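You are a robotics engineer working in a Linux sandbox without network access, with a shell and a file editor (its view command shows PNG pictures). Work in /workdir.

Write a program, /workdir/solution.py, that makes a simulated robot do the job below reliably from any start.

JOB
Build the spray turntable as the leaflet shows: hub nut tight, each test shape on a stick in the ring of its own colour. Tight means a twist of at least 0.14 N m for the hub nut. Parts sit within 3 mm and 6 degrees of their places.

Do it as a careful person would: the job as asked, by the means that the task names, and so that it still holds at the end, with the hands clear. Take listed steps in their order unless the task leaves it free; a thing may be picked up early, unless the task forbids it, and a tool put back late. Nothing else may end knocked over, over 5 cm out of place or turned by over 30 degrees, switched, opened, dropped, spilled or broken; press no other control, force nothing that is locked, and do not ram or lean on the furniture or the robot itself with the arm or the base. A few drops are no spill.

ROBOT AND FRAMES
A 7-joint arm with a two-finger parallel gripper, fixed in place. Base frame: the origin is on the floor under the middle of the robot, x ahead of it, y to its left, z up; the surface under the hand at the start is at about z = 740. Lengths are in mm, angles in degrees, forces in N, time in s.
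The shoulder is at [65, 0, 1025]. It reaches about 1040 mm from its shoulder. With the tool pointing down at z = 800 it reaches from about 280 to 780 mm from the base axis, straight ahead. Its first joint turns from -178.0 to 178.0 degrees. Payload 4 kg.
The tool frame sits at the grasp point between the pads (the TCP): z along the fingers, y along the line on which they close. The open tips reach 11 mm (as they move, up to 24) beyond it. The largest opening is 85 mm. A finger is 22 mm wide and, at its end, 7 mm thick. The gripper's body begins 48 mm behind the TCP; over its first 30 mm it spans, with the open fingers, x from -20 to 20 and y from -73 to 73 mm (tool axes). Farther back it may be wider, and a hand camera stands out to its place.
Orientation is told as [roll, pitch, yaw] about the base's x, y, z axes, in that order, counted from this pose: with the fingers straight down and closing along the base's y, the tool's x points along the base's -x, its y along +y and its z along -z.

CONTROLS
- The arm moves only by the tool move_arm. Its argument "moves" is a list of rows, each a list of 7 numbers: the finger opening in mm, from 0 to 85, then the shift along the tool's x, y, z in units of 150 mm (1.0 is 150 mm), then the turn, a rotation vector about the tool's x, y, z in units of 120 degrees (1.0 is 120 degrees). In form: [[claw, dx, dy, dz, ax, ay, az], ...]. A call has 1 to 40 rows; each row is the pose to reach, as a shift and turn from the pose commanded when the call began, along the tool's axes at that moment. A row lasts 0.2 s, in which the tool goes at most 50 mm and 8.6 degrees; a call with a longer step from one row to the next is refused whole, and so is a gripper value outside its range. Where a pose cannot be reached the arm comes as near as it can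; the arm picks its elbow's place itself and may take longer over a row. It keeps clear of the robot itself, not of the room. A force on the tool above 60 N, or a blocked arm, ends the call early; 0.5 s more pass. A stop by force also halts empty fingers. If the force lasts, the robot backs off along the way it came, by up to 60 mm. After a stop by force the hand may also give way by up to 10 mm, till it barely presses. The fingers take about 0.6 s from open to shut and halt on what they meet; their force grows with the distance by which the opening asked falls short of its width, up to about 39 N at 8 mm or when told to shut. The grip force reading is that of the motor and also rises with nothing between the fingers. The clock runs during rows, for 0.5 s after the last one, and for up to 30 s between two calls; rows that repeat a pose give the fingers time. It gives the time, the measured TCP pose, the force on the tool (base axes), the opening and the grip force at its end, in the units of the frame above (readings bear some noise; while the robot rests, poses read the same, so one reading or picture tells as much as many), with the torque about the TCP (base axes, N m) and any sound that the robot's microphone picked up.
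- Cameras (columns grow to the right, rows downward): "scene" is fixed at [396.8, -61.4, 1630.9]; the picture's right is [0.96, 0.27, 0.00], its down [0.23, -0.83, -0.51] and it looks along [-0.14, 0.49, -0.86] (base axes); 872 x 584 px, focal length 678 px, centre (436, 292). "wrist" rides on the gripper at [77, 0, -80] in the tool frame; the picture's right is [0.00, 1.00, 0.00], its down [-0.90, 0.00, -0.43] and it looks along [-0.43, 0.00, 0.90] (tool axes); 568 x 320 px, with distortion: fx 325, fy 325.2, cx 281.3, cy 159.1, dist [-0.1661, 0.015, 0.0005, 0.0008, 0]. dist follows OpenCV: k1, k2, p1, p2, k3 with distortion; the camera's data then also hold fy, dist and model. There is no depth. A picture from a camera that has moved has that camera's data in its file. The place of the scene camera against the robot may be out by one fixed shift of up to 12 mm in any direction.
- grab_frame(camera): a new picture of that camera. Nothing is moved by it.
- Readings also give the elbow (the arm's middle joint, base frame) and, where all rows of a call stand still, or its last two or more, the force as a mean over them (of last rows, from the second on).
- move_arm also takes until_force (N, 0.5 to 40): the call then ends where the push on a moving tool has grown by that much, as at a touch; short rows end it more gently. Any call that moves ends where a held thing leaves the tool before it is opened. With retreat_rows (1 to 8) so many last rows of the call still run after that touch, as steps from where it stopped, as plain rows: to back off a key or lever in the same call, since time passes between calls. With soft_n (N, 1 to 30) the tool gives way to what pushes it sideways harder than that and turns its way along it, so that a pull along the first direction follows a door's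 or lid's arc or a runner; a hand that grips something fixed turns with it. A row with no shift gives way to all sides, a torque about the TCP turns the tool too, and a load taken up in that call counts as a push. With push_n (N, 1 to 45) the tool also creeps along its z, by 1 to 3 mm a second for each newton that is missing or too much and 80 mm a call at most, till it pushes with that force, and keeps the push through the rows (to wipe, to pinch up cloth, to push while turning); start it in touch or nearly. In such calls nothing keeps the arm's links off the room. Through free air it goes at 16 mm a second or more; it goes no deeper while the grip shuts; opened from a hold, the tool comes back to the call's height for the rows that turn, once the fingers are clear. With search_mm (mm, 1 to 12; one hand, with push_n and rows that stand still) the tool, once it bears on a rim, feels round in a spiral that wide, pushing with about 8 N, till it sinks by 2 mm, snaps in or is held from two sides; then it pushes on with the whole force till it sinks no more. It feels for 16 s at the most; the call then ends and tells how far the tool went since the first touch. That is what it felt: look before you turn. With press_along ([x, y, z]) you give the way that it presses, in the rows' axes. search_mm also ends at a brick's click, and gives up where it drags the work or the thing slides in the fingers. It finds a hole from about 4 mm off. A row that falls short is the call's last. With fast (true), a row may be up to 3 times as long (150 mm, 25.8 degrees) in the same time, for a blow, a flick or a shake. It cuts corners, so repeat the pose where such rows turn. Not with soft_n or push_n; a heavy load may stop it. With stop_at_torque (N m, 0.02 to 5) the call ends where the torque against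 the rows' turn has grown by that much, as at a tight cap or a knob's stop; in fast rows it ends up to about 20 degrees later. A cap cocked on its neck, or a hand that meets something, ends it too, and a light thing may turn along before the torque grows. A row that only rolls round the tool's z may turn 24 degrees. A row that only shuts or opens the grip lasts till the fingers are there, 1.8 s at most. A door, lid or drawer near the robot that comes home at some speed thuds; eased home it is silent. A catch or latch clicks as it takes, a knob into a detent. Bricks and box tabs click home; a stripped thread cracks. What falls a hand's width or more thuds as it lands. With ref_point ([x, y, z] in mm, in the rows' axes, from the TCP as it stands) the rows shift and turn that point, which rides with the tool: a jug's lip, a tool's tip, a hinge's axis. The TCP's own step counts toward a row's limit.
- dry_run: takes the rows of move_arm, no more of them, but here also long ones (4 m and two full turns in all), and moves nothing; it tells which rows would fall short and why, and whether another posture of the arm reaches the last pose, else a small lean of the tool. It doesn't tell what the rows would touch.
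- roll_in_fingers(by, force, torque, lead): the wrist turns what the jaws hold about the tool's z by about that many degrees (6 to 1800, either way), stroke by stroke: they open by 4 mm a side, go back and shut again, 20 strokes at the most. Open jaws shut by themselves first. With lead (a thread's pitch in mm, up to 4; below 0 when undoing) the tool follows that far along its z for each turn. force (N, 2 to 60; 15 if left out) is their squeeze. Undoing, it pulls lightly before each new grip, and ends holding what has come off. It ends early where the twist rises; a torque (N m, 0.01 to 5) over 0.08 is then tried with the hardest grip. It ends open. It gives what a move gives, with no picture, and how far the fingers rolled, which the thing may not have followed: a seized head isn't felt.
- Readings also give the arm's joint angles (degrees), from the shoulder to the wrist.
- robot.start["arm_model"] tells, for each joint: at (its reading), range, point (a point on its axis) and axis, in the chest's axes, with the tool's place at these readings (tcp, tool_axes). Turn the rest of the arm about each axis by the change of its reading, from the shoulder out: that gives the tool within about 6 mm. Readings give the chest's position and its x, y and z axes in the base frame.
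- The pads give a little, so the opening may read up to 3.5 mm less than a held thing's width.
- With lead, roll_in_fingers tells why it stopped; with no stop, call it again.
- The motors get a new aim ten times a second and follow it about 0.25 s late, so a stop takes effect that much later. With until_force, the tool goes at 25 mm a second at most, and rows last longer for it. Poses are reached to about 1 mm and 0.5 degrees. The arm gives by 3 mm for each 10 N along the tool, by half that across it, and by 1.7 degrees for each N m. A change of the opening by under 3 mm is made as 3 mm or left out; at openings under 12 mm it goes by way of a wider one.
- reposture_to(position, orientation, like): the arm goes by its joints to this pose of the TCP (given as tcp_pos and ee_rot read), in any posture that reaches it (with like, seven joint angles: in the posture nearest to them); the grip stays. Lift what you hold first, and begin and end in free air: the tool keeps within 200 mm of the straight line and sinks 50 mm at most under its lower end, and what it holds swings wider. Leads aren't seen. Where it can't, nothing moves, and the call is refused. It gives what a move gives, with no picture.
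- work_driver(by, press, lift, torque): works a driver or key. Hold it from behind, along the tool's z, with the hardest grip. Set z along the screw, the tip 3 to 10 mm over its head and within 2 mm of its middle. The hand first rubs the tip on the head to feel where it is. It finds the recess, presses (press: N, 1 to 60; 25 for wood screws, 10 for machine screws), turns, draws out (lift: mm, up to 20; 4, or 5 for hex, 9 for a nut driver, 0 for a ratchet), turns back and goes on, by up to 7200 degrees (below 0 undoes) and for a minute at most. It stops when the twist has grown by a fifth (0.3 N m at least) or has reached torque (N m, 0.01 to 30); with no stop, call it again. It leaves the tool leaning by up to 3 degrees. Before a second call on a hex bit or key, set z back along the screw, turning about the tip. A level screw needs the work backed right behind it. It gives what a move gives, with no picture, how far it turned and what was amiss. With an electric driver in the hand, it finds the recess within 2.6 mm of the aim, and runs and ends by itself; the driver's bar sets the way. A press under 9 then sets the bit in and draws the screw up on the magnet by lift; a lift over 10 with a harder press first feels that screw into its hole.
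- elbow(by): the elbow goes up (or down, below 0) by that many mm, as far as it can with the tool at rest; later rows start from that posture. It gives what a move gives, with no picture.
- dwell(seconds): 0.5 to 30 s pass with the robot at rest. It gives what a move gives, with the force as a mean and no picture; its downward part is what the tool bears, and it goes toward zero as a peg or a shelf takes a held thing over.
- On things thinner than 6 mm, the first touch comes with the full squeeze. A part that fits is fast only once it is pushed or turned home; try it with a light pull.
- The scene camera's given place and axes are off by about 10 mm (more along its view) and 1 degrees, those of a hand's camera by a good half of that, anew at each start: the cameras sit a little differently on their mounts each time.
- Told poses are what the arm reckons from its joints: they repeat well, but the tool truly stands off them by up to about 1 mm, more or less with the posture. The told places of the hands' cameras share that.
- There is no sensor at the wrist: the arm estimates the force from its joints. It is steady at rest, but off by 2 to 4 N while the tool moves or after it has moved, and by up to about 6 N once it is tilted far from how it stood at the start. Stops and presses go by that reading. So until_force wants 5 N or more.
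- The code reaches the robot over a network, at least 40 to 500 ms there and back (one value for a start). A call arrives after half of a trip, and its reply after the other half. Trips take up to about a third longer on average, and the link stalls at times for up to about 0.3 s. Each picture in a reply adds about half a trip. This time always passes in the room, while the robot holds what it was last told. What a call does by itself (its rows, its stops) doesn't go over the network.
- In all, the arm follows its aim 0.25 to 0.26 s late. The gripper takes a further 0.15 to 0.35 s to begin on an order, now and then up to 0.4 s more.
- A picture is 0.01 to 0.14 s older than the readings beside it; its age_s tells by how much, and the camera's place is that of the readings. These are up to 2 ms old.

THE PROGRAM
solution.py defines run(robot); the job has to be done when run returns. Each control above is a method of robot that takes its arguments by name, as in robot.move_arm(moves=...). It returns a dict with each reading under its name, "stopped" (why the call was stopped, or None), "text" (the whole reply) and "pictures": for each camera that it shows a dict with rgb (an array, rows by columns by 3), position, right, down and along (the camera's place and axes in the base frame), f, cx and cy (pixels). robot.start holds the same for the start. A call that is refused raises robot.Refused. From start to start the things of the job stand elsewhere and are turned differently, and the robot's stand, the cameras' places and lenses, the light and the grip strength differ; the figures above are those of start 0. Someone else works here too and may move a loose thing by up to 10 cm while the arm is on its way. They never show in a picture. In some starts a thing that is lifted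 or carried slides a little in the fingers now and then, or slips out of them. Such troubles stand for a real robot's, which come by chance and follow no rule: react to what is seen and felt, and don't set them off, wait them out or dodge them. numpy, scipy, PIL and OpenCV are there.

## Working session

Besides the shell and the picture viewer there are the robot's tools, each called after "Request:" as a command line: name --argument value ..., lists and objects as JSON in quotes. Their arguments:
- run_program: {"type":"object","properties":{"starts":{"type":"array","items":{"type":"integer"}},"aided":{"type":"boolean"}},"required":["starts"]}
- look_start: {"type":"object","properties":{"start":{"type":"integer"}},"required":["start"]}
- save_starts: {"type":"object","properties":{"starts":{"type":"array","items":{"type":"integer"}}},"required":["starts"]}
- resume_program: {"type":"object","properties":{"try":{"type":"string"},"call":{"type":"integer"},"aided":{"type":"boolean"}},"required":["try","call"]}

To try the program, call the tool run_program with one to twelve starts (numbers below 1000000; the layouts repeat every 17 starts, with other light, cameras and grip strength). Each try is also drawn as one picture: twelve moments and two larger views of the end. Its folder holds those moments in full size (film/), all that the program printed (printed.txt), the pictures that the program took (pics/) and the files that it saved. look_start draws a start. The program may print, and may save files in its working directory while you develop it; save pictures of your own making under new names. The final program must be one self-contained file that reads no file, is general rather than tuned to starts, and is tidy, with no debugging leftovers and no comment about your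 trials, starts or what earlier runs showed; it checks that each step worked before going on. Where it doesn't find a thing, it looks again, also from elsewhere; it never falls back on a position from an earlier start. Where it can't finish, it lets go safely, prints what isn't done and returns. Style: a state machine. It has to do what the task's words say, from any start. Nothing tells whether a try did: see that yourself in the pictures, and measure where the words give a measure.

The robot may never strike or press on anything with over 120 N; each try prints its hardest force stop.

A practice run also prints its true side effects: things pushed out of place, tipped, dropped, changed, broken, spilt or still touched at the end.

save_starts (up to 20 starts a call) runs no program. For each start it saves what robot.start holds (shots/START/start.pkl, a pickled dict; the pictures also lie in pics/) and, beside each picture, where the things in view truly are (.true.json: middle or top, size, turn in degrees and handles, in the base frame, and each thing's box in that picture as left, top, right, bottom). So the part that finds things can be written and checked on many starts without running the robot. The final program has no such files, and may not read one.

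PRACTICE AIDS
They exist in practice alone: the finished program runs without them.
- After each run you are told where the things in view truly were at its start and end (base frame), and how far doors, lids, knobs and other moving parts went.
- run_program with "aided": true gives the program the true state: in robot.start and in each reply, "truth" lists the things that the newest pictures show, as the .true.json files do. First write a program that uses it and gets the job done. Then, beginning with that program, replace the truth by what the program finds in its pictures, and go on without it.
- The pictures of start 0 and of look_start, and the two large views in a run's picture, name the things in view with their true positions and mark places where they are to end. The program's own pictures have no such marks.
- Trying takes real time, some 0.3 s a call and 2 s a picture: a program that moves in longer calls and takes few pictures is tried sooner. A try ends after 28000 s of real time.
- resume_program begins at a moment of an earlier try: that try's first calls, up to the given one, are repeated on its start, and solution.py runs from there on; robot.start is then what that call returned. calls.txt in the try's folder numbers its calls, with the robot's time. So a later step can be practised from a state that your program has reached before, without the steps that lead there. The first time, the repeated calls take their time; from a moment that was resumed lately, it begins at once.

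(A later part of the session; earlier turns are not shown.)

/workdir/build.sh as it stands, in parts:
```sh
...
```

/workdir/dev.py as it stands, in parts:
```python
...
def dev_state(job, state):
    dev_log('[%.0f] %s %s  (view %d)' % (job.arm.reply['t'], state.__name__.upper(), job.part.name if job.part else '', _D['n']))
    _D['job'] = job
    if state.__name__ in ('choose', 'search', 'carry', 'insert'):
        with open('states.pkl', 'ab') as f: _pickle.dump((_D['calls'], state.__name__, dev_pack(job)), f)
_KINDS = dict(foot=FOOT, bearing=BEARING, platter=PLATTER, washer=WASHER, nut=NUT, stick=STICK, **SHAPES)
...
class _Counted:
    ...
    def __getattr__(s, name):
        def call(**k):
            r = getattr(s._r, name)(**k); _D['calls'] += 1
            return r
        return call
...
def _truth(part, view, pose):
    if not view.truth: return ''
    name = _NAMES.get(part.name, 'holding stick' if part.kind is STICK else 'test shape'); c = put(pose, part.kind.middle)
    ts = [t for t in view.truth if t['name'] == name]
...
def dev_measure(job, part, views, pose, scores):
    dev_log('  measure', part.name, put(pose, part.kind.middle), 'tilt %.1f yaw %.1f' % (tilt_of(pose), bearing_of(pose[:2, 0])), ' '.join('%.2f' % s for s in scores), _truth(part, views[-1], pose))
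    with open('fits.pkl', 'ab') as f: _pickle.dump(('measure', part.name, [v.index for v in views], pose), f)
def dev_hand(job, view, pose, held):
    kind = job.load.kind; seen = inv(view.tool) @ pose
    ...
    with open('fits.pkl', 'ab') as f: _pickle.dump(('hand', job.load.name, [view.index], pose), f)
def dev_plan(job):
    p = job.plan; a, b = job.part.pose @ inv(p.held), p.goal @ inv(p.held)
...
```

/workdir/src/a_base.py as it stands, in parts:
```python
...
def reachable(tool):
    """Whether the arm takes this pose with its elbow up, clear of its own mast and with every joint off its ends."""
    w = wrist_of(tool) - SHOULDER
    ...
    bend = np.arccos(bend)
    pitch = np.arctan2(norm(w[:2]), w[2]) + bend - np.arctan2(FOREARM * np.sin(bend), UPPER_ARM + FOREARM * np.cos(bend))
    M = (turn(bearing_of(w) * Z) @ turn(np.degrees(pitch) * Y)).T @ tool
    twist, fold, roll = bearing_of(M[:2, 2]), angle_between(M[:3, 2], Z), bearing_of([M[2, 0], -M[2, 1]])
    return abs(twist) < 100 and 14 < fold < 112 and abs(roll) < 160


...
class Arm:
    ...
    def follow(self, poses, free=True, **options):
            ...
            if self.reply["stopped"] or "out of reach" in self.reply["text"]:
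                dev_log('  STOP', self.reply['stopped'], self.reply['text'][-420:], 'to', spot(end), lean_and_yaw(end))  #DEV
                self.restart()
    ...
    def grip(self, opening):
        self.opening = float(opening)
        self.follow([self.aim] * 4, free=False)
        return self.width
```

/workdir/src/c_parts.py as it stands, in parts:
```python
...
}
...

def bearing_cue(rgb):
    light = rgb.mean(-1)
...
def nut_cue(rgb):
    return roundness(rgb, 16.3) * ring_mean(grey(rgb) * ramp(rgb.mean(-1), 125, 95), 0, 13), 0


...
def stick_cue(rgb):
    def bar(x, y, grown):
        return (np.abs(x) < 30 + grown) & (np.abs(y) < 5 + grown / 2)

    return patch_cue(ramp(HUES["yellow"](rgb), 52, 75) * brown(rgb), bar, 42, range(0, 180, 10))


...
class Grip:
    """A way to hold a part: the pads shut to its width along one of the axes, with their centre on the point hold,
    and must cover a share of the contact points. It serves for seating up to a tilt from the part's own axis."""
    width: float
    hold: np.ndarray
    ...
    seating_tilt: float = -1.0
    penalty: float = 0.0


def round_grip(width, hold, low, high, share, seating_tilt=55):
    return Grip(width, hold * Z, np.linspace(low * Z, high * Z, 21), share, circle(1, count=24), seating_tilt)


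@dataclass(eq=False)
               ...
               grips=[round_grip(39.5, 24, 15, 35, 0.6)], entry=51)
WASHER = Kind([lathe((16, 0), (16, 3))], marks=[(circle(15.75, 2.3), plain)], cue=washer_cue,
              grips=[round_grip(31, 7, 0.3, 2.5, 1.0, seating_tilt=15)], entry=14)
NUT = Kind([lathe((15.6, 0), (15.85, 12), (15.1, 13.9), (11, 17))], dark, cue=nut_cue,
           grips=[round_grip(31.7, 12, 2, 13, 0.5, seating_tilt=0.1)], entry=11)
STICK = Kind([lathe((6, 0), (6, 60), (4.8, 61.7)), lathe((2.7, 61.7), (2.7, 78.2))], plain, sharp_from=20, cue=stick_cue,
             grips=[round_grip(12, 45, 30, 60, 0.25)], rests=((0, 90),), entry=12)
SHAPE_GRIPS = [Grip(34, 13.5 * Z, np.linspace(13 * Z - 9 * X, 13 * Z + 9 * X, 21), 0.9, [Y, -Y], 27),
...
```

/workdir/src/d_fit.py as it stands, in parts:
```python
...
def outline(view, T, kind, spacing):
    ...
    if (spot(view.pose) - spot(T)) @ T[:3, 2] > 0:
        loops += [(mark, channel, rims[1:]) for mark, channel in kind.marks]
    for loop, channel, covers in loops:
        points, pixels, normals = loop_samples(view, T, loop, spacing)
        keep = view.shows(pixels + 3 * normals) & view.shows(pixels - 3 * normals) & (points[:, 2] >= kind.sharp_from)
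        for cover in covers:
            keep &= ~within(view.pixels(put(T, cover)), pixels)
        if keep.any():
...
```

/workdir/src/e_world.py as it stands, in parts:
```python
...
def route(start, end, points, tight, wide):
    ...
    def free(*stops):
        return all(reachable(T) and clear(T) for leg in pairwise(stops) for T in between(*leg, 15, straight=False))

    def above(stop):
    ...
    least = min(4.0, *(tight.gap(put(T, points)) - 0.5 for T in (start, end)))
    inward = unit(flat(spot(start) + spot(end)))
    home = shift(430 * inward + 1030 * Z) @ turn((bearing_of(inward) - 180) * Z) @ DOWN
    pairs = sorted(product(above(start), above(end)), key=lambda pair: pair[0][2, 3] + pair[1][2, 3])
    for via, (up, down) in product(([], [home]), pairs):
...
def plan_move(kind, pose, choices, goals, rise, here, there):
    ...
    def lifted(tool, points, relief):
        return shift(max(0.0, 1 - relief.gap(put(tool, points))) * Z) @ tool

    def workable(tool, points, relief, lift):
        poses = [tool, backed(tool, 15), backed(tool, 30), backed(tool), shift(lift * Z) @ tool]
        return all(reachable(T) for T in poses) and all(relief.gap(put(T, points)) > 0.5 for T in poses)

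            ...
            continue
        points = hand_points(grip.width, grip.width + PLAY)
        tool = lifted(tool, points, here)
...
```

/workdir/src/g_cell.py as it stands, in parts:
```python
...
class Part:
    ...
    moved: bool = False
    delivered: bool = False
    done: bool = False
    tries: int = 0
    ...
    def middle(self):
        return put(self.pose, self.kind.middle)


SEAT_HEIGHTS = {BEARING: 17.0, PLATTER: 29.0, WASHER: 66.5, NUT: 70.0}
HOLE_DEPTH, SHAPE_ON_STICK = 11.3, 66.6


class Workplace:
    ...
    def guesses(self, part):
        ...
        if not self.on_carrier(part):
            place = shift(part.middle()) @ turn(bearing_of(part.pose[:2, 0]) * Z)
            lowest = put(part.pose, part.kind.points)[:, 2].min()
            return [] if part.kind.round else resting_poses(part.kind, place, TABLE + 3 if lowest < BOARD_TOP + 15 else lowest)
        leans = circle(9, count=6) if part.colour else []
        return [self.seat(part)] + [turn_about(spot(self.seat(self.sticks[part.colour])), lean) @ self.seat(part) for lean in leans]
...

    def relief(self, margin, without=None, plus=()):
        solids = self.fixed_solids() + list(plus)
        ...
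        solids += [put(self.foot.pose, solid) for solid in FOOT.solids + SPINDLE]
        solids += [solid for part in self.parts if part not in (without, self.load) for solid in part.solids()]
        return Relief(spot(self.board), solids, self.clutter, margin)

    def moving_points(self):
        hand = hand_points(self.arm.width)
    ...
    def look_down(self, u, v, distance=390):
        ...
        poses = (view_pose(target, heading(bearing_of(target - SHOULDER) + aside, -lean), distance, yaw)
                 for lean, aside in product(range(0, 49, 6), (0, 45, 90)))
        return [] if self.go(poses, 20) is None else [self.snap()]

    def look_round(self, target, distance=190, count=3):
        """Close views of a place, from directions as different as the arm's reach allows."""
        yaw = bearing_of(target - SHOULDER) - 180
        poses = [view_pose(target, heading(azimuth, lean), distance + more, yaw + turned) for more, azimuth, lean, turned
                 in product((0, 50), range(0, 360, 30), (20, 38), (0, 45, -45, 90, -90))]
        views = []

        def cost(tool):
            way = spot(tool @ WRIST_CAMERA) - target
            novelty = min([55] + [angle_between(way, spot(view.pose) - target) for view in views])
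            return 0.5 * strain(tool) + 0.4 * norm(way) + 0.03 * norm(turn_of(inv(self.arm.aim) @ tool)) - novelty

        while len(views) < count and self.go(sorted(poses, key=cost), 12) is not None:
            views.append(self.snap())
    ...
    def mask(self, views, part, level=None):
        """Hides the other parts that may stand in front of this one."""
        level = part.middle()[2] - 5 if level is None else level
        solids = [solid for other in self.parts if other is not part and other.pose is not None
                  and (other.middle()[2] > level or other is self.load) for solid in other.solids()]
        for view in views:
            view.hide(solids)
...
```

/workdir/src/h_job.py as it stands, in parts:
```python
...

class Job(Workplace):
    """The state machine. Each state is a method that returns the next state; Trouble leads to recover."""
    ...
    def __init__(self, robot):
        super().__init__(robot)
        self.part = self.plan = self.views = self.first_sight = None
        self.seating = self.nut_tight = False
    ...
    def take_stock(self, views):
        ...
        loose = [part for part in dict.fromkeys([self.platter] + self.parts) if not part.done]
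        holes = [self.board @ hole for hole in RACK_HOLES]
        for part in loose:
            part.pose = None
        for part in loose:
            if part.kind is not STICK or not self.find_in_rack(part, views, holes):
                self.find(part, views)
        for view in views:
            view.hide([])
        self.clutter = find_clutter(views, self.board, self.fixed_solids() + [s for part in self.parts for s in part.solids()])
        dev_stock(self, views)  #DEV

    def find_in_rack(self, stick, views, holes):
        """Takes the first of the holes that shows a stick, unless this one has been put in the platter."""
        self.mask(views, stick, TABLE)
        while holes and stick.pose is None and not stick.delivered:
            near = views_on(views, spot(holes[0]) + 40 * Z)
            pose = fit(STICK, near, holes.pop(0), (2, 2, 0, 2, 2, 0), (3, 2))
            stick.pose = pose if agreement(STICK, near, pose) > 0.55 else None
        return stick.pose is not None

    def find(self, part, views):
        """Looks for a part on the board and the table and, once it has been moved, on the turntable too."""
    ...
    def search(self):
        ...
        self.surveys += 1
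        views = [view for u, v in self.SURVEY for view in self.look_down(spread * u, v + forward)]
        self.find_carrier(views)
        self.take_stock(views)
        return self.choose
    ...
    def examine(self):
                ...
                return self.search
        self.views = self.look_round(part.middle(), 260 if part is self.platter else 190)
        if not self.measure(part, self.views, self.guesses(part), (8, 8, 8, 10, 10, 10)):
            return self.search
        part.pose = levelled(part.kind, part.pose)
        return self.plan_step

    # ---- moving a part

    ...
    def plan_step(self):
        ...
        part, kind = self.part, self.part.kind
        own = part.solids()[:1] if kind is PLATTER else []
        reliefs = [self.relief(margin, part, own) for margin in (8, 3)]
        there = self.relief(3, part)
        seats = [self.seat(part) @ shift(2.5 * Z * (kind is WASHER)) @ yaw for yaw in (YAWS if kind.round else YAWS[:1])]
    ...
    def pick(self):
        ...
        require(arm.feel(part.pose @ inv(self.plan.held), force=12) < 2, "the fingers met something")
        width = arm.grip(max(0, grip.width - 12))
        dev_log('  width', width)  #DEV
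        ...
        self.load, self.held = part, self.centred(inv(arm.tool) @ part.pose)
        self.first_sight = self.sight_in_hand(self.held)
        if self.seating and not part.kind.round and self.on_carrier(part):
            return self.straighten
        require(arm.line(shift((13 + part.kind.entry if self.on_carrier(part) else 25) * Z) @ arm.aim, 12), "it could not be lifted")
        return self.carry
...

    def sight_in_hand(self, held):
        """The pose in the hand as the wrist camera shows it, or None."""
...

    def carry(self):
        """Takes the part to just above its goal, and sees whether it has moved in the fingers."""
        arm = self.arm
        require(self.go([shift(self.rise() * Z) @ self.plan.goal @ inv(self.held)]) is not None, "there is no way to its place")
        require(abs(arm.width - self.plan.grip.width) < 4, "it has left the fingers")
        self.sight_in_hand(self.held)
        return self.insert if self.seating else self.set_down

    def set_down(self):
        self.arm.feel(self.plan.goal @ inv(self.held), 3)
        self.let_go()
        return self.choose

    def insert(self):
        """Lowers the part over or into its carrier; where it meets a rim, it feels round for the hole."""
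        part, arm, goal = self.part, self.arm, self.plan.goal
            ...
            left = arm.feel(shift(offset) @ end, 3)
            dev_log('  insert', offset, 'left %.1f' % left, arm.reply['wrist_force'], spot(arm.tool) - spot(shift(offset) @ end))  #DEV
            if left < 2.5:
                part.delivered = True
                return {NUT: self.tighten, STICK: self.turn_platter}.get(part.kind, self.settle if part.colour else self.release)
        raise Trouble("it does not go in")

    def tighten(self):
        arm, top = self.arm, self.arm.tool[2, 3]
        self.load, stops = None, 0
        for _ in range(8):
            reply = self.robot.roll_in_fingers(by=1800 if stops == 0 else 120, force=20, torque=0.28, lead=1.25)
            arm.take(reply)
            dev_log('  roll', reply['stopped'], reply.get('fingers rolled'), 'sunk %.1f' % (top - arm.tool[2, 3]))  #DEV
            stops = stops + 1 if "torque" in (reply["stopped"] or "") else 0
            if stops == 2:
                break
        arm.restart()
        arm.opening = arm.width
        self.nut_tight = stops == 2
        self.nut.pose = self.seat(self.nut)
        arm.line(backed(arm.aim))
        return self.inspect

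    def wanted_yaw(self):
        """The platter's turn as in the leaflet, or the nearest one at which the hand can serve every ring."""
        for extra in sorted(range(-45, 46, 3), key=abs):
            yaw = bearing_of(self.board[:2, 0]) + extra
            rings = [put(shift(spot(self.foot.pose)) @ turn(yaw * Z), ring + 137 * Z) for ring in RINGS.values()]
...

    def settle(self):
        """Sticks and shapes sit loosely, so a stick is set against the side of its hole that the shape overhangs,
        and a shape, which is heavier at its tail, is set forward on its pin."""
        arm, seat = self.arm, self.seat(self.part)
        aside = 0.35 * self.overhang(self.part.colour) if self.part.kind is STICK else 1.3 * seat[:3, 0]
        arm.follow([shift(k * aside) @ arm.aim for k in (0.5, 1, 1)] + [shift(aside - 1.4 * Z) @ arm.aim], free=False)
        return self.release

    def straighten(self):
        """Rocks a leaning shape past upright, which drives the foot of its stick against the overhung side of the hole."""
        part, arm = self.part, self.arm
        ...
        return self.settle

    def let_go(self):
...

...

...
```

View /workdir/v/a.png

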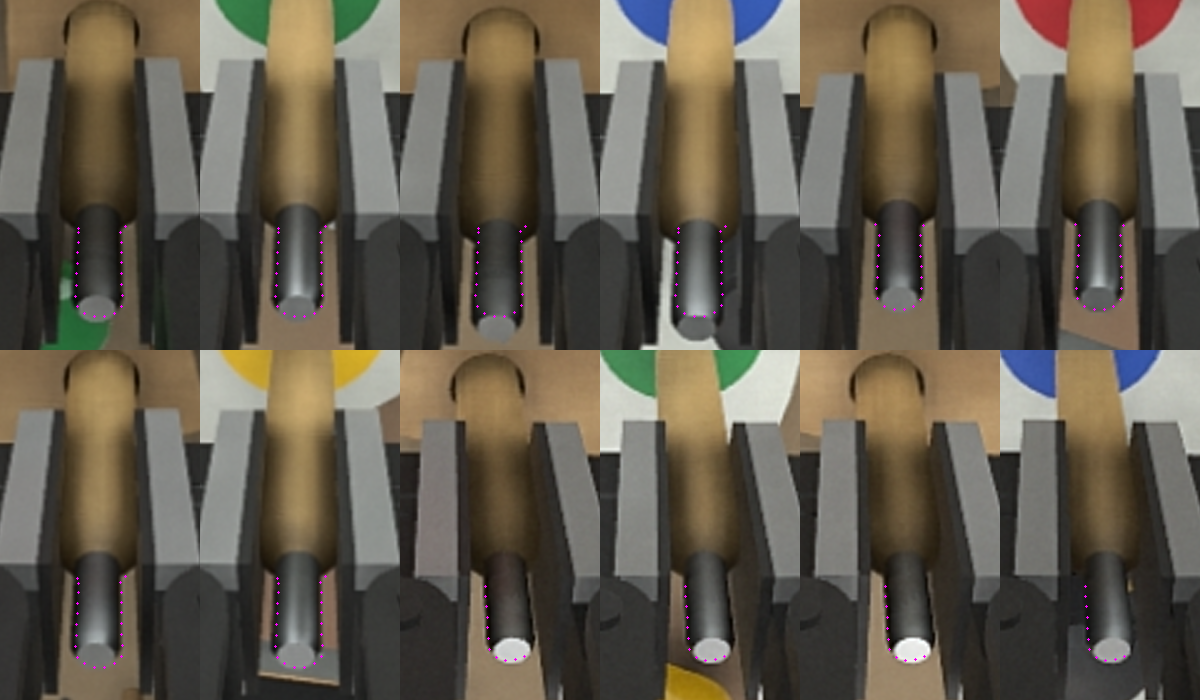

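```bash
cd /workdir && cat > /tmp/x1.py <<'E'

def _tr(view, part, job):
    c = spot(job.seat(job.sticks[part.colour]))
    return {t['name'][:4]: (t['centre'], t['tilt']) for t in (view.truth or []) if t['name'] in ('holding stick', 'test shape') and norm((np.array(t['centre']) - c)[:2]) < 25}
def trial(job, part, d, p, dz, rock=8.5):
    arm = job.arm; held = job.plan.held
    arm.grip(34 + PLAY); arm.line(backed(part.pose @ inv(held)))
    arm.feel(part.pose @ inv(held), force=12); arm.grip(34 - 12)
    job.load, job.held = part, job.centred(inv(arm.tool) @ part.pose)
    S = job.seat(part); end = shift(Z) @ S @ inv(job.held); o = unit(job.overhang(part.colour))
    back = turn_about(spot(job.seat(job.sticks[part.colour])), rock * np.cross(o, Z))
    fin = shift(o) @ S @ shift(d * X + 11.6 * Z) @ turn(-p * Y) @ shift(-11.6 * Z) @ inv(job.held)
    arm.follow([T for leg in pairwise([arm.aim, end, back @ end, shift(Z) @ fin]) for T in between(*leg, 1.5)] + [shift(k * Z) @ fin for k in (1, 0.5, dz / 2, dz, dz)], free=False)
    f = arm.reply['wrist_force'][2]
    job.let_go()
    arm.grip(85); v = job.snap(); t = _tr(v, part, job)
    job.mask([v], job.platter); P = job.platter.pose; c = spot(P)
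    job.platter.pose = fit(PLATTER, [v], P, (0, 0, 0, 0, 0, 3), (4, 3, 2, 2))
    if 'y0' not in _D or _D['who'] != part.colour: _D['y0'] = bearing_of(job.platter.pose[:2, 0]) - bearing_of(P[:2, 0]); _D['who'] = part.colour
    job.platter.pose = turn_about(c, -_D['y0'] * Z) @ job.platter.pose
    S = job.seat(part)
    dev_log('TRIAL', part.colour, d, p, dz, 'tilt', t['test'][1], t['hold'][1], 'off', (S[:3, :3].T @ (t['test'][0] - put(S, part.kind.middle)))[:2], 'f', f, 'yaw %.1f' % bearing_of(job.platter.pose[:2, 0]))
    if t['test'][1] <= 3:
        part.pose = shift(o) @ S; return True
    c, tilt = t['test']
    T = S @ turn(-(tilt - 2.3) * Y); part.pose = shift(np.array(c) - put(T, part.kind.middle)) @ T
    return False
def experiment(job):
    for colour, trials in TRIALS:
        part = job.part = job.shapes[colour]; arm = job.arm; part.done = False
        job.plan_step(); job.go([backed(part.pose @ inv(job.plan.held))])
        ok = colour != 'yellow'
        for d, p, dz in trials:
            for _ in range(2):
                if ok: break
                dev_log('  (reset)'); ok = trial(job, part, 1.4, -1.5, -1.5)
            ok = trial(job, part, d, p, dz)
TRIALS = [('yellow', [(d, p, dz) for dz in (-1.5, -2.5) for p in (-1.5, 0.5, -3.5) for d in (0.3, 1.1, 1.9, 2.8)])] + [(c, [(d, -1.5, -1.5) for d in (0.6, 1.4, 2.4)]) for c in ('blue', 'red')]
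def dev_resume(job, state):
    dev_unpack(job, _RESUME[1]); experiment(job); return None
E
python rs.py 026_start9 476 /tmp/x1.py
```

```text
1615 solution.py
```

Request:
resume_program --try "026_start9" --call 476 --aided true

```text
start 9: the program ran to its end; ended at 2264 s after 476 calls; force stops 0; side effects: none; picture: runs/029_start9/film.png
truly, at the start (base frame, mm): thrust bearing middle [255.0, 366.0, 752.0], turned 149.0 degrees; platter middle [144.0, 712.0, 764.0], turned 138.0 degrees; washer middle [32.0, 576.0, 755.0], turned -45.0 degrees; holding stick middle [478.0, 425.0, 785.0], turned -45.0 degrees; test shape middle [634.0, 364.0, 763.0], turned -52.0 degrees; holding stick middle [517.0, 386.0, 785.0], turned -45.0 degrees; test shape middle [453.0, 489.0, 763.0], turned 29.0 degrees; holding stick middle [555.0, 347.0, 785.0], turned -45.0 degrees; test shape middle [402.0, 389.0, 763.0], turned -28.0 degrees; holding stick middle [594.0, 308.0, 785.0], turned -45.0 degrees; test shape middle [580.0, 110.0, 754.0], turned -169.0 degrees; hub nut middle [-100.0, 640.0, 754.0], turned 158.0 degrees; ink middle [695.0, 207.0, 777.0], turned -45.0 degrees; thinner middle [748.0, 161.0, 777.0], turned -45.0 degrees
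truly, at the end (base frame, mm): platter middle [288.0, 500.0, 793.0], turned -52.0 degrees; washer middle [287.0, 501.0, 814.0], turned -119.0 degrees; holding stick middle [348.0, 492.0, 820.0], turned -34.0 degrees; test shape middle [224.0, 509.0, 860.0], turned -96.0 degrees; holding stick middle [295.0, 562.0, 817.0], turned -38.0 degrees; test shape middle [265.0, 441.0, 861.0], turned -7.0 degrees; holding stick middle [225.0, 509.0, 815.0], turned -8.0 degrees; test shape middle [346.0, 493.0, 864.0], turned 81.0 degrees; holding stick middle [274.0, 440.0, 817.0], turned -8.0 degrees; test shape middle [293.0, 562.0, 862.0], turned 173.0 degrees; hub nut middle [288.0, 500.0, 824.0], turned 106.0 degrees; turntable foot middle [288.0, 500.0, 786.0], turned -53.0 degrees; turntable board middle [281.0, 494.0, 750.0], turned -45.0 degrees; turntable leaflet middle [575.0, 677.0, 873.0], turned -47.0 degrees
Not done: blue shape, red shape, yellow shape
```

```bash
cd /workdir && grep -v 'plan seat' runs/029_start9/log.txt | cut -c1-130 | sed 's/TRIAL //'
```

```text
  (reset)
yellow 1.4 -1.5 -1.5 tilt 3 3 off [-1.  -0.3] f 2.4 yaw -48.1
yellow 0.3 -1.5 -1.5 tilt 3 3 off [-1.1 -0.3] f 2.9 yaw -48.0
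yellow 1.1 -1.5 -1.5 tilt 3 3 off [-0.1 -0.2] f 2.5 yaw -48.0
yellow 1.9 -1.5 -1.5 tilt 4 4 off [-2.  -1.3] f 2.4 yaw -48.0
  (reset)
yellow 1.4 -1.5 -1.5 tilt 3 3 off [-0.9 -0.3] f 2.7 yaw -48.1
yellow 2.8 -1.5 -1.5 tilt 4 4 off [-2.8 -1.4] f 2.3 yaw -48.2
  (reset)
yellow 1.4 -1.5 -1.5 tilt 3 3 off [-0.8 -0.3] f 4.4 yaw -48.3
yellow 0.3 0.5 -1.5 tilt 2 2 off [-0.7 -0.3] f 1.9 yaw -48.4
yellow 1.1 0.5 -1.5 tilt 5 3 off [-1.7 -0.4] f 0.6 yaw -48.4
  (reset)
yellow 1.4 -1.5 -1.5 tilt 3 3 off [-1.6 -0.4] f 1.0 yaw -48.5
yellow 1.9 0.5 -1.5 tilt 8 3 off [-2.6 -0.5] f 2.1 yaw -48.5
  (reset)
yellow 1.4 -1.5 -1.5 tilt 3 3 off [-0.4 -0.3] f 4.3 yaw -48.6
yellow 2.8 0.5 -1.5 tilt 10 5 off [-4.5 -0.6] f 2.4 yaw -48.5
  (reset)
yellow 1.4 -1.5 -1.5 tilt 3 3 off [-1.3 -0.4] f 1.8 yaw -48.7
yellow 0.3 -3.5 -1.5 tilt 3 3 off [-1.1 -0.4] f 2.1 yaw -49.0
yellow 1.1 -3.5 -1.5 tilt 3 2 off [-0.9 -0.4] f 3.5 yaw -49.1
yellow 1.9 -3.5 -1.5 tilt 3 3 off [-0.7 -0.5] f 1.4 yaw -49.3
yellow 2.8 -3.5 -1.5 tilt 5 5 off [-3.6 -0.7] f 1.7 yaw -49.4
  (reset)
yellow 1.4 -1.5 -1.5 tilt 3 3 off [-0.4 -0.5] f 3.9 yaw -49.5
yellow 0.3 -1.5 -2.5 tilt 3 3 off [-1.3  0.4] f 2.2 yaw -49.7
yellow 1.1 -1.5 -2.5 tilt 3 2 off [-1.1  0.4] f 1.5 yaw -49.9
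yellow 1.9 -1.5 -2.5 tilt 3 3 off [-0.1  0.5] f 3.3 yaw -49.9
yellow 2.8 -1.5 -2.5 tilt 7 5 off [-4.1 -0.8] f 3.3 yaw -49.8
  (reset)
yellow 1.4 -1.5 -1.5 tilt 3 3 off [-0.2  0.5] f 2.7 yaw -49.8
yellow 0.3 0.5 -2.5 tilt 5 3 off [-2.2  0.3] f 2.5 yaw -49.8
  (reset)
yellow 1.4 -1.5 -1.5 tilt 2 2 off [-0.1  0.5] f 1.1 yaw -49.9
yellow 1.1 0.5 -2.5 tilt 6 2 off [-1.2 -0.6] f 3.2 yaw -49.8
  (reset)
yellow 1.4 -1.5 -1.5 tilt 5 3 off [-1.   0.4] f 3.0 yaw -50.0
  (reset)
yellow 1.4 -1.5 -1.5 tilt 2 2 off [-0.9  0.4] f 1.7 yaw -50.1
yellow 1.9 0.5 -2.5 tilt 6 3 off [-1.7 -0.7] f 2.1 yaw -50.2
  (reset)
yellow 1.4 -1.5 -1.5 tilt 3 3 off [-0.8  0.4] f 2.1 yaw -50.2
yellow 2.8 0.5 -2.5 tilt 10 5 off [-4.6 -2. ] f 1.6 yaw -50.2
  (reset)
yellow 1.4 -1.5 -1.5 tilt 3 3 off [-0.6  0.4] f 1.8 yaw -50.3
yellow 0.3 -3.5 -2.5 tilt 3 3 off [-0.5  0.4] f 5.0 yaw -50.5
yellow 1.1 -3.5 -2.5 tilt 3 3 off [-0.3  0.3] f 2.9 yaw -50.7
yellow 1.9 -3.5 -2.5 tilt 3 3 off [-0.   0.3] f 1.9 yaw -50.9
yellow 2.8 -3.5 -2.5 tilt 4 4 off [-2.9  0. ] f 1.9 yaw -51.0
blue 0.6 -1.5 -1.5 tilt 2 2 off [-1.1 -1.1] f 1.0 yaw -51.0
blue 1.4 -1.5 -1.5 tilt 2 2 off [ 0.1 -1. ] f 2.0 yaw -51.2
blue 2.4 -1.5 -1.5 tilt 2 2 off [-1.  -1.1] f 2.1 yaw -51.1
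red 0.6 -1.5 -1.5 tilt 2 2 off [-3.2 -0.1] f 3.6 yaw -51.1
red 1.4 -1.5 -1.5 tilt 2 2 off [-2.  0.] f 0.5 yaw -51.3
red 2.4 -1.5 -1.5 tilt 2 2 off [-1.9  0. ] f 1.1 yaw -51.3
real 873 s
```

```bash
cd /workdir && for s in 0 2 6 9 11; do echo == $s; grep -E '  roll|seat hub' runs/026_start$s/log.txt | cut -c1-260; python - <<E
import pickle
f=open('runs/026_start$s/views.pkl','rb'); i=0; last=None; out=[]
while True:
    try: v=pickle.load(f)
    except EOFError: break
    s=[(t['centre'][:2],t['yaw']) for t in v['truth'] or [] if t['name']=='turntable foot']
    if s and s!=last: out.append((i,s[0])); last=s
    i+=1
print(out)
E
done; grep -E 'measure stick for the blue' runs/026_start9/log.txt | head -3
```

```text
== 0
  roll None 920.0 sunk 3.0
  roll None 720.0 sunk 5.1
  roll the twist at the wrist rose to the torque asked for 502.0 sunk 6.2
  roll the twist at the wrist rose to the torque asked for 1.0 sunk 6.0
  seat hub nut True [-0.2  0.1 -0.1] [-0.  -1.1 -1. ]
[(0, ([218.0, 501.0], -45.0))]
== 2
  roll None 900.0 sunk 1.9
  roll None 720.0 sunk 1.0
  roll the grip shut on nothing 372.0 sunk -3.4
  roll the jaws are shut, and hold nothing 0.0 sunk -3.4
  roll the jaws are shut, and hold nothing 0.0 sunk -3.4
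  roll the jaws are shut, and hold nothing 0.0 sunk -3.4
  roll the jaws are shut, and hold nothing 0.0 sunk -3.4
  roll the jaws are shut, and hold nothing 0.0 sunk -3.4
  seat hub nut False [0.  0.4 0.2] [ 0.4 -0.7  0.9]
  roll the twist at the wrist rose to the torque asked for 144.0 sunk 0.2
  roll the twist at the wrist rose to the torque asked for 1.0 sunk 0.1
  seat hub nut True [ 0.2  0.1 -0.5] [-0.4  2.1  0.3]
[(0, ([608.0, 300.0], -90.0)), (56, ([604.0, 298.0], -90.0)), (57, ([606.0, 300.0], -90.0))]
== 6
  roll None 900.0 sunk 2.5
  roll None 710.0 sunk 5.3
  roll the twist at the wrist rose to the torque asked for 553.0 sunk 6.3
  roll the twist at the wrist rose to the torque asked for 0.0 sunk 6.2
  seat hub nut True [-0.2  0.2 -0.2] [ 1.3 -1.8 -2.3]
[(0, ([359.0, 571.0], -45.0))]
== 9
  roll None 910.0 sunk 3.0
  roll None 720.0 sunk 3.8
  roll the twist at the wrist rose to the torque asked for 541.0 sunk 4.9
  roll the twist at the wrist rose to the torque asked for 1.0 sunk 4.8
  seat hub nut True [-0.4  0.1 -0.5] [ 1.8 -0.5  3.5]
[(1, ([289.0, 501.0], -45.0)), (39, ([288.0, 501.0], -45.0)), (47, ([289.0, 501.0], -45.0)), (48, ([288.0, 500.0], -53.0))]
== 11
  roll None 920.0 sunk 2.6
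  roll None 720.0 sunk 3.3
  roll the twist at the wrist rose to the torque asked for 508.0 sunk 4.3
  roll the twist at the wrist rose to the torque asked for 1.0 sunk 4.1
  seat hub nut True [-0.2  0.3 -0.7] [-2.3 -1.8  0.3]
[(0, ([508.0, 350.0], -90.0))]
  measure stick for the blue ring [516.6 385.1 781.6] tilt 0.9 yaw -42.5 0.61 0.81 0.81 err [-0.4 -0.9 -3.4] tilt 0 yaw -45.0
  measure stick for the blue ring [516.3 385.4 781.8] tilt 0.5 yaw -42.4 0.69 0.78 0.75 0.69 err [-0.7 -0.6 -3.2] tilt 0 yaw -45.0
  measure stick for the blue ring [288.  562.3 816.5] tilt 2.7 yaw -45.7 0.86 0.90 0.86 err [ 1.  -0.7 -0.5] tilt 2 yaw -21.0
```

```bash
cd /workdir && cat /tmp/ed.py; cat > /tmp/e1.py <<'E'
exec(open('/tmp/ed.py').read())
sub(A,'''    pitch = np.arctan2(norm(w[:2]), w[2]) + bend - np.arctan2(FOREARM * np.sin(bend), UPPER_ARM + FOREARM * np.cos(bend))
    M = (turn(bearing_of(w) * Z) @ turn(np.degrees(pitch) * Y)).T @ tool
''','''    pitch = angle_between(w, Z) - bearing_of((UPPER_ARM + FOREARM * np.cos(bend), FOREARM * np.sin(bend)))
    M = (turn(bearing_of(w) * Z) @ turn((pitch + np.degrees(bend)) * Y)).T @ tool
''')
sub(A,"    return abs(twist) < 100 and","    return pitch > 6 and abs(twist) < 100 and")
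sub(A,'"""Whether the arm takes this pose with its elbow up, clear of its own mast and with every joint off its ends."""','"""Whether the arm takes this pose with its elbow up and ahead, clear of its own mast and with every joint off its ends."""')
sub(A,'''        self.opening = float(opening)
''','''        self.opening = float(np.clip(opening, 0, 85))
''')
sub(C,'''    and must cover a share of the contact points. It serves for seating up to a tilt from the part's own axis."""''',
'''    and must cover a share of the contact points. It serves for seating up to a tilt from the part's own axis.
    The hand keeps the clearance above what is under it."""''')
sub(C,'''    penalty: float = 0.0


def round_grip(width, hold, low, high, share, seating_tilt=55):
    return Grip(width, hold * Z, np.linspace(low * Z, high * Z, 21), share, circle(1, count=24), seating_tilt)
''','''    penalty: float = 0.0
    clearance: float = 1.0


def round_grip(width, hold, low, high, share, seating_tilt=55, **more):
    return Grip(width, hold * Z, np.linspace(low * Z, high * Z, 21), share, circle(1, count=24), seating_tilt, **more)
''')
sub(C,'''    return roundness(rgb, 16.3) * ring_mean(grey(rgb) * ramp(rgb.mean(-1), 125, 95), 0, 13), 0
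''','''    black = grey(rgb) * ramp(rgb.mean(-1), 125, 95)
    on_its_side, angle = patch_cue(black, block(8, 15), 27, range(0, 180, 20))
    return np.maximum(roundness(rgb, 16.3) * ring_mean(black, 0, 13), 0.3 * on_its_side), angle
''')
sub(C,'''    def bar(x, y, grown):
        return (np.abs(x) < 30 + grown) & (np.abs(y) < 5 + grown / 2)

    return patch_cue(ramp(HUES["yellow"](rgb), 52, 75) * brown(rgb), bar, 42, range(0, 180, 10))
''','''    return patch_cue(ramp(HUES["yellow"](rgb), 52, 75) * brown(rgb), block(30, 5), 42, range(0, 180, 10))
''')
sub(C,'''def bearing_cue(rgb):''','''def block(half_length, half_width):
    return lambda x, y, grown: (np.abs(x) < half_length + grown) & (np.abs(y) < half_width + 0.7 * grown)


def bearing_cue(rgb):''')
sub(C,'''              grips=[round_grip(31, 7, 0.3, 2.5, 1.0, seating_tilt=15)], entry=14)''',
'''              grips=[round_grip(31, 7, 0.3, 2.5, 1.0, 15), round_grip(31, 7, 0.3, 2.5, 1.0, 15, penalty=30, clearance=-0.4)], entry=14)''')
sub(C,'''           grips=[round_grip(31.7, 12, 2, 13, 0.5, seating_tilt=0.1)], entry=11)''',
'''           grips=[round_grip(31.7, 11, 2, 13, 0.5, 0.1)], rests=((0, 0), (180, 0), (0, 90)), entry=11)''')
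sub(C,'''             grips=[round_grip(12, 45, 30, 60, 0.25)], rests=((0, 90),), entry=12)''',
'''             marks=[(circle(3, 61.7), plain), (circle(2.4, 78.2), plain)], rests=((0, 90),), entry=12,
             grips=[round_grip(12, 45, 30, 60, 0.25), Grip(78.2, 39.1 * Z, np.array([0 * Z, 78.2 * Z]), 1.0, [Z, -Z], penalty=40)])''')
sub(D,'''        loops += [(mark, channel, rims[1:]) for mark, channel in kind.marks]
''','''        loops += [(mark, channel, [rim for rim in rims[1:] if rim[:, 2].max() > mark[0, 2]]) for mark, channel in kind.marks]
''')
sub(D,'''        keep = view.shows(pixels + 3 * normals) & view.shows(pixels - 3 * normals) & (points[:, 2] >= kind.sharp_from)
''','''        keep = view.shows(pixels + 3 * normals) & view.shows(pixels - 3 * normals)
        keep &= (points[:, 2] >= kind.sharp_from) | (T[2, 2] < 0.7)
''')
sub(E,'''        return all(reachable(T) and clear(T) for leg in pairwise(stops) for T in between(*leg, 15, straight=False))
''','''        return all((reachable(T) or norm(wrist_of(T) - wrist_of(start)) < leeway) and clear(T)
                   for leg in pairwise(stops) for T in between(*leg, 15, straight=False))
''')
sub(E,'''    inward = unit(flat(spot(start) + spot(end)))
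    home = shift(430 * inward + 1030 * Z) @ turn((bearing_of(inward) - 180) * Z) @ DOWN
''','''    leeway = 0 if reachable(start) else 100
    outward = unit(flat(spot(start) + spot(end)) - 2 * flat(SHOULDER))
    home = shift(flat(SHOULDER) + 430 * outward + 1030 * Z) @ turn((bearing_of(outward) - 180) * Z) @ DOWN
''')
sub(E,'''        return shift(max(0.0, 1 - relief.gap(put(tool, points))) * Z) @ tool
''','''        return shift(max(0.0, grip.clearance - relief.gap(put(tool, points))) * Z) @ tool
''')
sub(E,"all(relief.gap(put(T, points)) > 0.5 for T in poses)","all(relief.gap(put(T, points)) > grip.clearance - 0.5 for T in poses)")
sub(E,"hand_points(grip.width, grip.width + PLAY)","hand_points(grip.width, min(grip.width + PLAY, 85))")
sub(G,"    delivered: bool = False\n","")
sub(G,'''        return put(self.pose, self.kind.middle)

''','''        return put(self.pose, self.kind.middle)

    def lowest(self):
        return put(self.pose, self.kind.points)[:, 2].min()

''')
sub(G,'''            place = shift(part.middle()) @ turn(bearing_of(part.pose[:2, 0]) * Z)
            lowest = put(part.pose, part.kind.points)[:, 2].min()
            return [] if part.kind.round else resting_poses(part.kind, place, TABLE + 3 if lowest < BOARD_TOP + 15 else lowest)
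''','''            place = shift(part.middle()) @ turn(bearing_of(part.pose[:2, 2 * part.kind.round]) * Z)
            return resting_poses(part.kind, place, TABLE + 3 if part.lowest() < BOARD_TOP + 15 else part.lowest())
''')
sub(G,'''        solids += [solid for part in self.parts if part not in (without, self.load) for solid in part.solids()]
        return Relief(spot(self.board), solids, self.clutter, margin)
''','''        solids += [solid for part in self.parts if part not in (without, self.load) for solid in part.solids()]
        return Relief(spot(self.board), solids, self.clutter, margin)
''')
sub(G,'''                 for lean, aside in product(range(0, 49, 6), (0, 45, 90)))''','''                 for lean, aside in product(sorted(range(-36, 49, 6), key=abs), (0, 45, 90)))''')
sub(G,'''    def look_round(self, target, distance=190, count=3):
        """Close views of a place, from directions as different as the arm's reach allows."""
''','''    def look_round(self, target, distance=190, part=None):
        """Close views of a place, from directions as different as the arm's reach and a free sight of the part allow."""
''')
sub(G,'''        views = []

        def cost(tool):
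            way = spot(tool @ WRIST_CAMERA) - target
            novelty = min([55] + [angle_between(way, spot(view.pose) - target) for view in views])
            return 0.5 * strain(tool) + 0.4 * norm(way) + 0.03 * norm(turn_of(inv(self.arm.aim) @ tool)) - novelty

        while len(views) < count and''','''        views, others = [], self.relief(0, part)
        points = put(part.pose, part.kind.points[::23]) + 6 * Z if part else (target + 100 * Z)[None]

        def cost(tool):
            way = spot(tool @ WRIST_CAMERA) - target
            novelty = min([55] + [angle_between(way, spot(view.pose) - target) for view in views])
            rays = points + np.linspace(0.05, 0.6, 12)[:, None, None] * way
            hidden = np.mean([others.under(ray) > ray[:, 2] for ray in rays], 0) > 0
            return 0.5 * strain(tool) + 0.4 * norm(way) + 0.03 * norm(turn_of(inv(self.arm.aim) @ tool)) + 80 * hidden.mean() - novelty

        while len(views) < 3 and''')
sub(G,'''        level = part.middle()[2] - 5 if level is None else level
        solids = [solid for other in self.parts if other is not part and other.pose is not None
                  and (other.middle()[2] > level or other is self.load) for solid in other.solids()]
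''','''        level = max(part.lowest() + 1, part.middle()[2] - 10) if level is None else level
        solids = [solid for other in self.parts if other is not part for solid in other.solids() if solid[:, 2].mean() > level]
''')
sub(H,'''        holes = [self.board @ hole for hole in RACK_HOLES]
        for part in loose:
            part.pose = None
        for part in loose:
            if part.kind is not STICK or not self.find_in_rack(part, views, holes):
                self.find(part, views)
''','''        holes = [self.board @ hole for hole in RACK_HOLES]
        for part in loose:
            part.pose = None
        for part in reversed(loose):
            if part.kind is STICK:
                self.find_in_rack(part, views, holes)
        for part in loose:
            if part.pose is None:
                self.find(part, views)
''')
block(H,'    def find_in_rack','    def find(self','''    def find_in_rack(self, stick, views, holes):
        """Takes the last of the holes that shows a stick, so that a stray one is left for the next step."""
        self.mask(views, stick, TABLE)
        while holes and stick.pose is None:
            near = views_on(views, spot(holes[-1]) + 40 * Z)
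            pose = fit(STICK, near, holes.pop(), (2, 2, 0, 2, 2, 0), (3, 2))
            stick.pose = pose if agreement(STICK, near, pose) > 0.55 else None

''')
sub(H,'''        views = [view for u, v in self.SURVEY for view in self.look_down(spread * u, v + forward)]
        self.find_carrier(views)
''','''        self.arm.grip(85)
        views = [view for u, v in self.SURVEY for view in self.look_down(spread * u, v + forward)]
        require(views, "the camera cannot get over the table")
        self.find_carrier(views)
        for colour in RINGS:
            for part in (self.shapes[colour], self.sticks[colour]):
                if part.done and (part.kind is not STICK or not self.shapes[colour].done):
                    self.mask(views, part)
                    part.done = agreement(part.kind, views_on(views, part.middle()), part.pose) > 0.4
                    dev_log('  still', part.name, agreement(part.kind, views_on(views, part.middle()), part.pose))  #DEV
''')
sub(H,'''        self.views = self.look_round(part.middle(), 260 if part is self.platter else 190)
''','''        self.views = self.look_round(part.middle(), 260 if part is self.platter else 190, part)
''')
sub(H,'''        part.pose = levelled(part.kind, part.pose)
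        return self.plan_step
''','''        part.pose = levelled(part.kind, part.pose)
        part.done = self.on_carrier(part) and self.is_seated(part)
        return self.choose if part.done else self.plan_step
''')
sub(H,"self.part = self.plan = self.views = self.first_sight = None","self.part = self.plan = self.views = None")
sub(H,'''        self.first_sight = self.sight_in_hand(self.held)
        if self.seating and not part.kind.round and self.on_carrier(part):
            return self.straighten
''','''        if self.seating and self.on_carrier(part) and not part.kind.round:
            return self.straighten
        if self.seating and part is self.nut and self.is_at(part, shift(4 * Z) @ self.seat(part), 6, 6):
            return self.tighten
''')
sub(H,"        width = arm.grip(max(0, grip.width - 12))","        width = arm.grip(grip.width - 12)")
sub(H,'''            if left < 2.5:
                part.delivered = True
                return {NUT: self.tighten, STICK: self.turn_platter}.get(part.kind, self.settle if part.colour else self.release)
''','''            if left < (2.5 if part is self.nut else 7):
                return {NUT: self.tighten, STICK: self.turn_platter}.get(part.kind, self.balance if part.colour else self.release)
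''')
block(H,'    def tighten','    def wanted_yaw','''    def tighten(self):
        """Screws the nut down a turn at a time, following it with the hand, until the twist has been reached twice."""
        arm, nut = self.arm, self.nut
        place, lowest = spot(arm.aim), spot(self.seat(nut) @ inv(self.held))[2]
        self.load, stops = None, 0
        for _ in range(12):
            arm.take(self.robot.roll_in_fingers(by=360, force=20, torque=TWIST, lead=PITCH))
            dev_log('  roll', arm.reply['stopped'], arm.reply.get('fingers rolled'), spot(arm.tool) - place, arm.width, arm.reply.get('sound'))  #DEV
            stops = stops + 1 if "torque" in (arm.reply["stopped"] or "") else 0
            arm.restart()
            arm.grip(self.plan.grip.width + 8)
            if stops == 2:
                break
            place = flat(place) + max(lowest, place[2] - PITCH * arm.reply_rolled) * Z
            arm.line(moved_to(swing(arm.aim[:3, 2], -Z) @ arm.aim, place), free=False)
        self.nut_tight = stops == 2
        nut.pose = self.seat(nut)
        arm.line(backed(arm.aim))
        return self.inspect

'''.replace("PITCH * arm.reply_rolled","PITCH * turns").replace('''            arm.restart()
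            arm.grip(self''','''            turns = arm.reply.get("fingers rolled", 0) / 360
            arm.restart()
            arm.grip(self'''))
sub(H,'''class Job(Workplace):''','''TWIST, PITCH = 0.26, 1.25


class Job(Workplace):''')
block(H,'    def settle','    def let_go','''    def settle(self):
        """A stick sits loosely, so it is set against the side of its hole that the shape will overhang."""
        arm, aside = self.arm, 0.35 * self.overhang(self.part.colour)
        arm.follow([shift(k * aside) @ arm.aim for k in (0.5, 1, 1)] + [shift(aside - 1.4 * Z) @ arm.aim], free=False)
        return self.release

    def straighten(self):
        """Rocks a shape past upright, which drives the foot of its stick against the overhung side of the hole."""
        part, arm = self.part, self.arm
        way, end = unit(self.overhang(part.colour)), shift(Z) @ self.plan.goal @ inv(self.held)
        back = turn_about(spot(self.seat(self.sticks[part.colour])), 8.5 * np.cross(way, Z))
        arm.follow([T for leg in pairwise([arm.aim, end, back @ end, shift(way) @ end]) for T in between(*leg, 1.5)], free=False)
        return self.balance

    def balance(self):
        """A shape is heavier at its tail, so it is set down forward on its pin and nose first."""
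        arm = self.arm
        nose, side = self.plan.goal[:3, :2].T
        dipped = shift(1.1 * nose) @ turn_about(put(arm.aim @ self.held, 11.6 * Z), 2.5 * side) @ arm.aim
        arm.follow([shift(-depth * Z) @ dipped for depth in (0, 0.6, 1.6, 2.6, 2.6)], free=False)
        return self.release

''')
sub(H,'''                return {NUT: self.tighten, STICK: self.turn_platter}.get(part.kind, self.balance if part.colour else self.release)
''','''                return self.after_insert()
''')
sub(H,'''    def tighten(self):''','''    def after_insert(self):
        part = self.part
        if part.kind.round:
            return {NUT: self.tighten, STICK: self.turn_platter}.get(part.kind, self.release)
        tail_downhill = self.overhang(part.colour) @ self.plan.goal[:3, 0] < -3.5
        return self.straighten if tail_downhill else self.balance

    def tighten(self):''')
sub(H,"        arm.grip(min(width + PLAY + 2, 85))","        arm.grip(width + PLAY + 2)")
sub(H,"            arm.grip(min(arm.width + PLAY, 85))","            arm.grip(arm.width + PLAY)")
sub(H,"2.2 + 0.6 * patience, 4.2 + 1.3 * patience)","2.0 + 0.8 * patience, 4.0 + 1.5 * patience)")
sub(H,"views = self.look_round(top, 220 if parts[0] is self.bearing else 250)","views = self.look_round(top, 220 if parts[0] is self.bearing else 250)")
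E
python /tmp/e1.py && ./build.sh
```

```text
def sub(p,old,new,count=1):
    s=open(p).read(); assert old in s,(p,old); open(p,'w').write(s.replace(old,new,count))
def block(p,start,end,new):
    s=open(p).read(); i=s.index(start); j=s.index(end,i) if end else len(s); open(p,'w').write(s[:i]+new+s[j:])
A,B,C,D,E,F,G,H=['/workdir/src/'+n+'.py' for n in 'a_base b_view c_parts d_fit e_world f_find g_cell h_job'.split()]
1616 solution.py
```

```bash
cd /workdir && cat > /tmp/e2.py <<'E'
exec(open('/tmp/ed.py').read())
sub(C,'''WASHER = Kind(''','''PLATTER_TOP = np.vstack([circle(radius, 14, int(2.4 * radius)) for radius in np.arange(89, 15, -2.5)])
WASHER = Kind(''')
block(G,'    def relief(self','    def moving_points','''    def relief(self, margin, without=None, with_disc=False):
        """All that stands about but the load and one part. The platter's top is drawn with its slope."""
        solids = self.fixed_solids()
        if self.clutter is None:
            return Relief(spot(self.board), solids + [box((-2000, -2000, TABLE), (2000, 2000, TABLE + 88))], margin=margin)
        present = [part for part in self.parts if part not in (without, self.load) and part.pose is not None]
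        solids += [put(self.foot.pose, solid) for solid in FOOT.solids + SPINDLE]
        solids += [solid for part in present for solid in part.solids()[part is self.platter:]]
        tops = [put(self.platter.pose, PLATTER_TOP)] if with_disc or self.platter in present else []
        return Relief(spot(self.board), solids, np.vstack([self.clutter] + tops), margin)

''')
sub(H,'''        own = part.solids()[:1] if kind is PLATTER else []
        reliefs = [self.relief(margin, part, own) for margin in (8, 3)]
''','''        reliefs = [self.relief(margin, part, kind is PLATTER) for margin in (8, 3)]
''')
block(H,'    def sight_in_hand','    def set_down','''    def carry(self):
        """Takes the part to just above its goal, and sees that it is still held and that its carrier has not been moved."""
        arm, carrier = self.arm, self.carrier()
        require(self.go([shift(self.rise() * Z) @ self.plan.goal @ inv(self.held)]) is not None, "there is no way to its place")
        require(abs(arm.width - self.plan.grip.width) < 4, "it has left the fingers")
        view, self.part.pose, source = self.snap(), arm.tool @ self.held, self.part.pose
        dev_hand(self, view)  #DEV
        self.mask([view], carrier)
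        self.part.pose = source
        in_sight = len(Match(view, carrier.pose, carrier.kind, 3.0).weights) > 30
        dev_log('  carrier %.2f' % agreement(carrier.kind, [view], carrier.pose), len(Match(view, carrier.pose, carrier.kind, 3.0).weights))  #DEV
        require(not (self.seating and in_sight) or agreement(carrier.kind, [view], carrier.pose) > 0.35, "the turntable has moved")
        return self.insert if self.seating else self.set_down

''')
block('/workdir/dev.py','def dev_hand','def dev_plan','''def dev_hand(job, view):
    kind = job.load.kind; T = view.tool @ job.held
    ray = unit(put(T, kind.middle) - spot(view.pose)); y = view.tool[:3,1]; up = unit(np.cross(y, ray))
    P = fit(kind, [view], T, (6, 0.3, 0.7, 0, 0, 3*(kind is PLATTER)), (16, 10, 6, 3, 2, 2), np.c_[up, y, ray])
    dev_log('  hand sag %.1f ag %.2f>%.2f w %.1f' % ((put(P, kind.middle) - put(T, kind.middle)) @ up, agreement(kind, [view], T), agreement(kind, [view], P), view.width), _truth(job.load, view, T), 'mine %.0f' % tilt_of(T))
    with open('fits.pkl', 'ab') as f: _pickle.dump(('held', job.load.name, [view.index], T), f)
    with open('fits.pkl', 'ab') as f: _pickle.dump(('hand', job.load.name, [view.index], P), f)
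''')
sub('/workdir/dev.py','''            r = getattr(s._r, name)(**k); _D['calls'] += 1
''','''            if name == 'move_arm' and _D.pop('drop', None):
                rows = k['moves']; cut = _D['rng'].integers(1, max(2, len(rows) - 2)); w = rows[0][0]
                rows = [[min(85., w + 24) if i >= cut - 1 else w] + r[1:] for i, r in enumerate(rows[:cut + 3])]
                s._r.move_arm(moves=rows); r = s._r.move_arm(moves=[[w] + [0.] * 6] * 4); _D['calls'] += 2
                dev_log('  DROP at row', cut, 'of', len(k['moves']), r['tcp_pos'])
                return dict(r, stopped='the held thing left the tool')
            r = getattr(s._r, name)(**k); _D['calls'] += 1
            if 'joint angles' in r:
                with open('joints.txt', 'a') as f: print(_D['calls'], name, *r['joint angles'], file=f)
            if r.get('sound') or 'sound' in r.get('text', ''): dev_log('  sound', [l for l in r['text'].split('\\n') if 'sound' in l])
''')
sub('/workdir/dev.py','''    _D['job'] = job
''','''    _D['job'] = job
    if '_DROPS' in globals(): _DROPS(job, state.__name__)
''')
sub(A,"self.reply['text'][-420:], 'to'","[l for l in self.reply['text'].split('\\n') if 'reach' in l or 'joint angles' in l], 'to'")
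E
python /tmp/e2.py && cat > /workdir/drops.py <<'E'

def _DROPS(job, state):
    if 'rng' not in _D: _D['rng'] = np.random.default_rng(int(abs(job.robot.start['tcp_pos'][0] * 10)) + _SEED); _D['dropped'] = set()
    p = job.part
    if state == 'carry' and p.name not in _D['dropped'] and job.seating and _WHICH(p):
        _D['dropped'].add(p.name); _D['drop'] = True
    if state == 'choose':
        job.troubles = 0
        for p in job.parts:
            if not p.done and p.tries >= 6:
                dev_log('GAVE UP', p.name); job.parts = [q for q in job.parts if q is not p and not (p.kind is STICK and q is job.shapes[p.colour])]
                if p.pose is not None: job.clutter = np.vstack([job.clutter, put(p.pose, p.kind.bulk)])
                if p is job.platter: job.parts = []
                job.part = None
_SEED = 0
_WHICH = lambda p: True
E
./build.sh; cat > /tmp/q.py <<'E'
exec(open('/workdir/lib.py').read())
for s in (9,11,0,6):
    F=[f for f in stream(f'runs/026_start{s}/fits.pkl') if f[1].startswith('stick')]
    V=runviews(f'026_start{s}',sum([f[2] for f in F],[])); out=[]
    for f in F:
        vs=[V[i] for i in f[2]]
        if f[0]=='held':
            v=vs[0]; T=f[3]; ray = unit(put(T, STICK.middle) - spot(v.pose)); y = v.tool[:3,1]; up = unit(np.cross(y, ray))
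            P = fit(STICK, [v], T, (6, 0.3, 0.7, 0, 0, 0), (16, 10, 6, 3, 2, 2), np.c_[up, y, ray]); out.append('h%.1f'%((spot(P)-spot(T))@up))
        if f[0]=='measure' and len(vs)==3 and vs[-1].truth:
            t=min([t for t in vs[-1].truth if t['name']=='holding stick'] or [dict(centre=[0,0,0])],key=lambda t:norm(t['centre']-put(f[3],STICK.middle)))
            if tilt_of(f[3])<20 and f[3][2,3]<760:
                P=best_fit(STICK,vs,[moved_to(f[3],flat(spot(f[3]))+746*Z)],(8,8,8,10,10,10)); out.append('m%s %.2f'%((put(P,STICK.middle)-t['centre']).round(1),agreement(STICK,vs,P)))
    print(s,' '.join(out))
E
python /tmp/q.py
```

```text
1626 solution.py
9 m[-0.7 -0.7  0.3] 0.73 h-0.7 h-0.5 m[-0.6 -0.7  0.7] 0.72 h-0.1 h-3.0 m[ 0.6 -0.7  0.8] 0.76 h-0.3 h-0.3 m[ 0.3 -0.7  0.7] 0.74 h-0.3 h-1.7
11 m[ 0.1 -0.5  0.6] 0.74 h-0.6 h-0.6 m[ 0.1 -0.4  0.5] 0.69 h-0.5 h-0.5 m[ 0.1 -0.5  0.7] 0.75 h-0.7 h-0.5 m[-0.1 -0.5  0.8] 0.76 h-0.7 h-0.7
0 m[-0.  -0.1  0.6] 0.72 h-1.4 h-1.9 m[-0.1  0.3  0.9] 0.73 h-0.7 h-0.9 m[-0.1  0.2  0.7] 0.72 h-1.2 h-1.7 m[-0.2  0.4  0.9] 0.79 h-2.0 h-2.0
6 m[0.5 0.1 0.9] 0.77 h-0.4 h-0.4 m[-0.3  0.4  1.1] 0.73 h-0.3 h-0.2 m[ 0.3 -0.4  1.2] 0.78 h-0.4 m[ 0.2 -0.5  2.1] 0.75 h-0.4 h-0.2
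```

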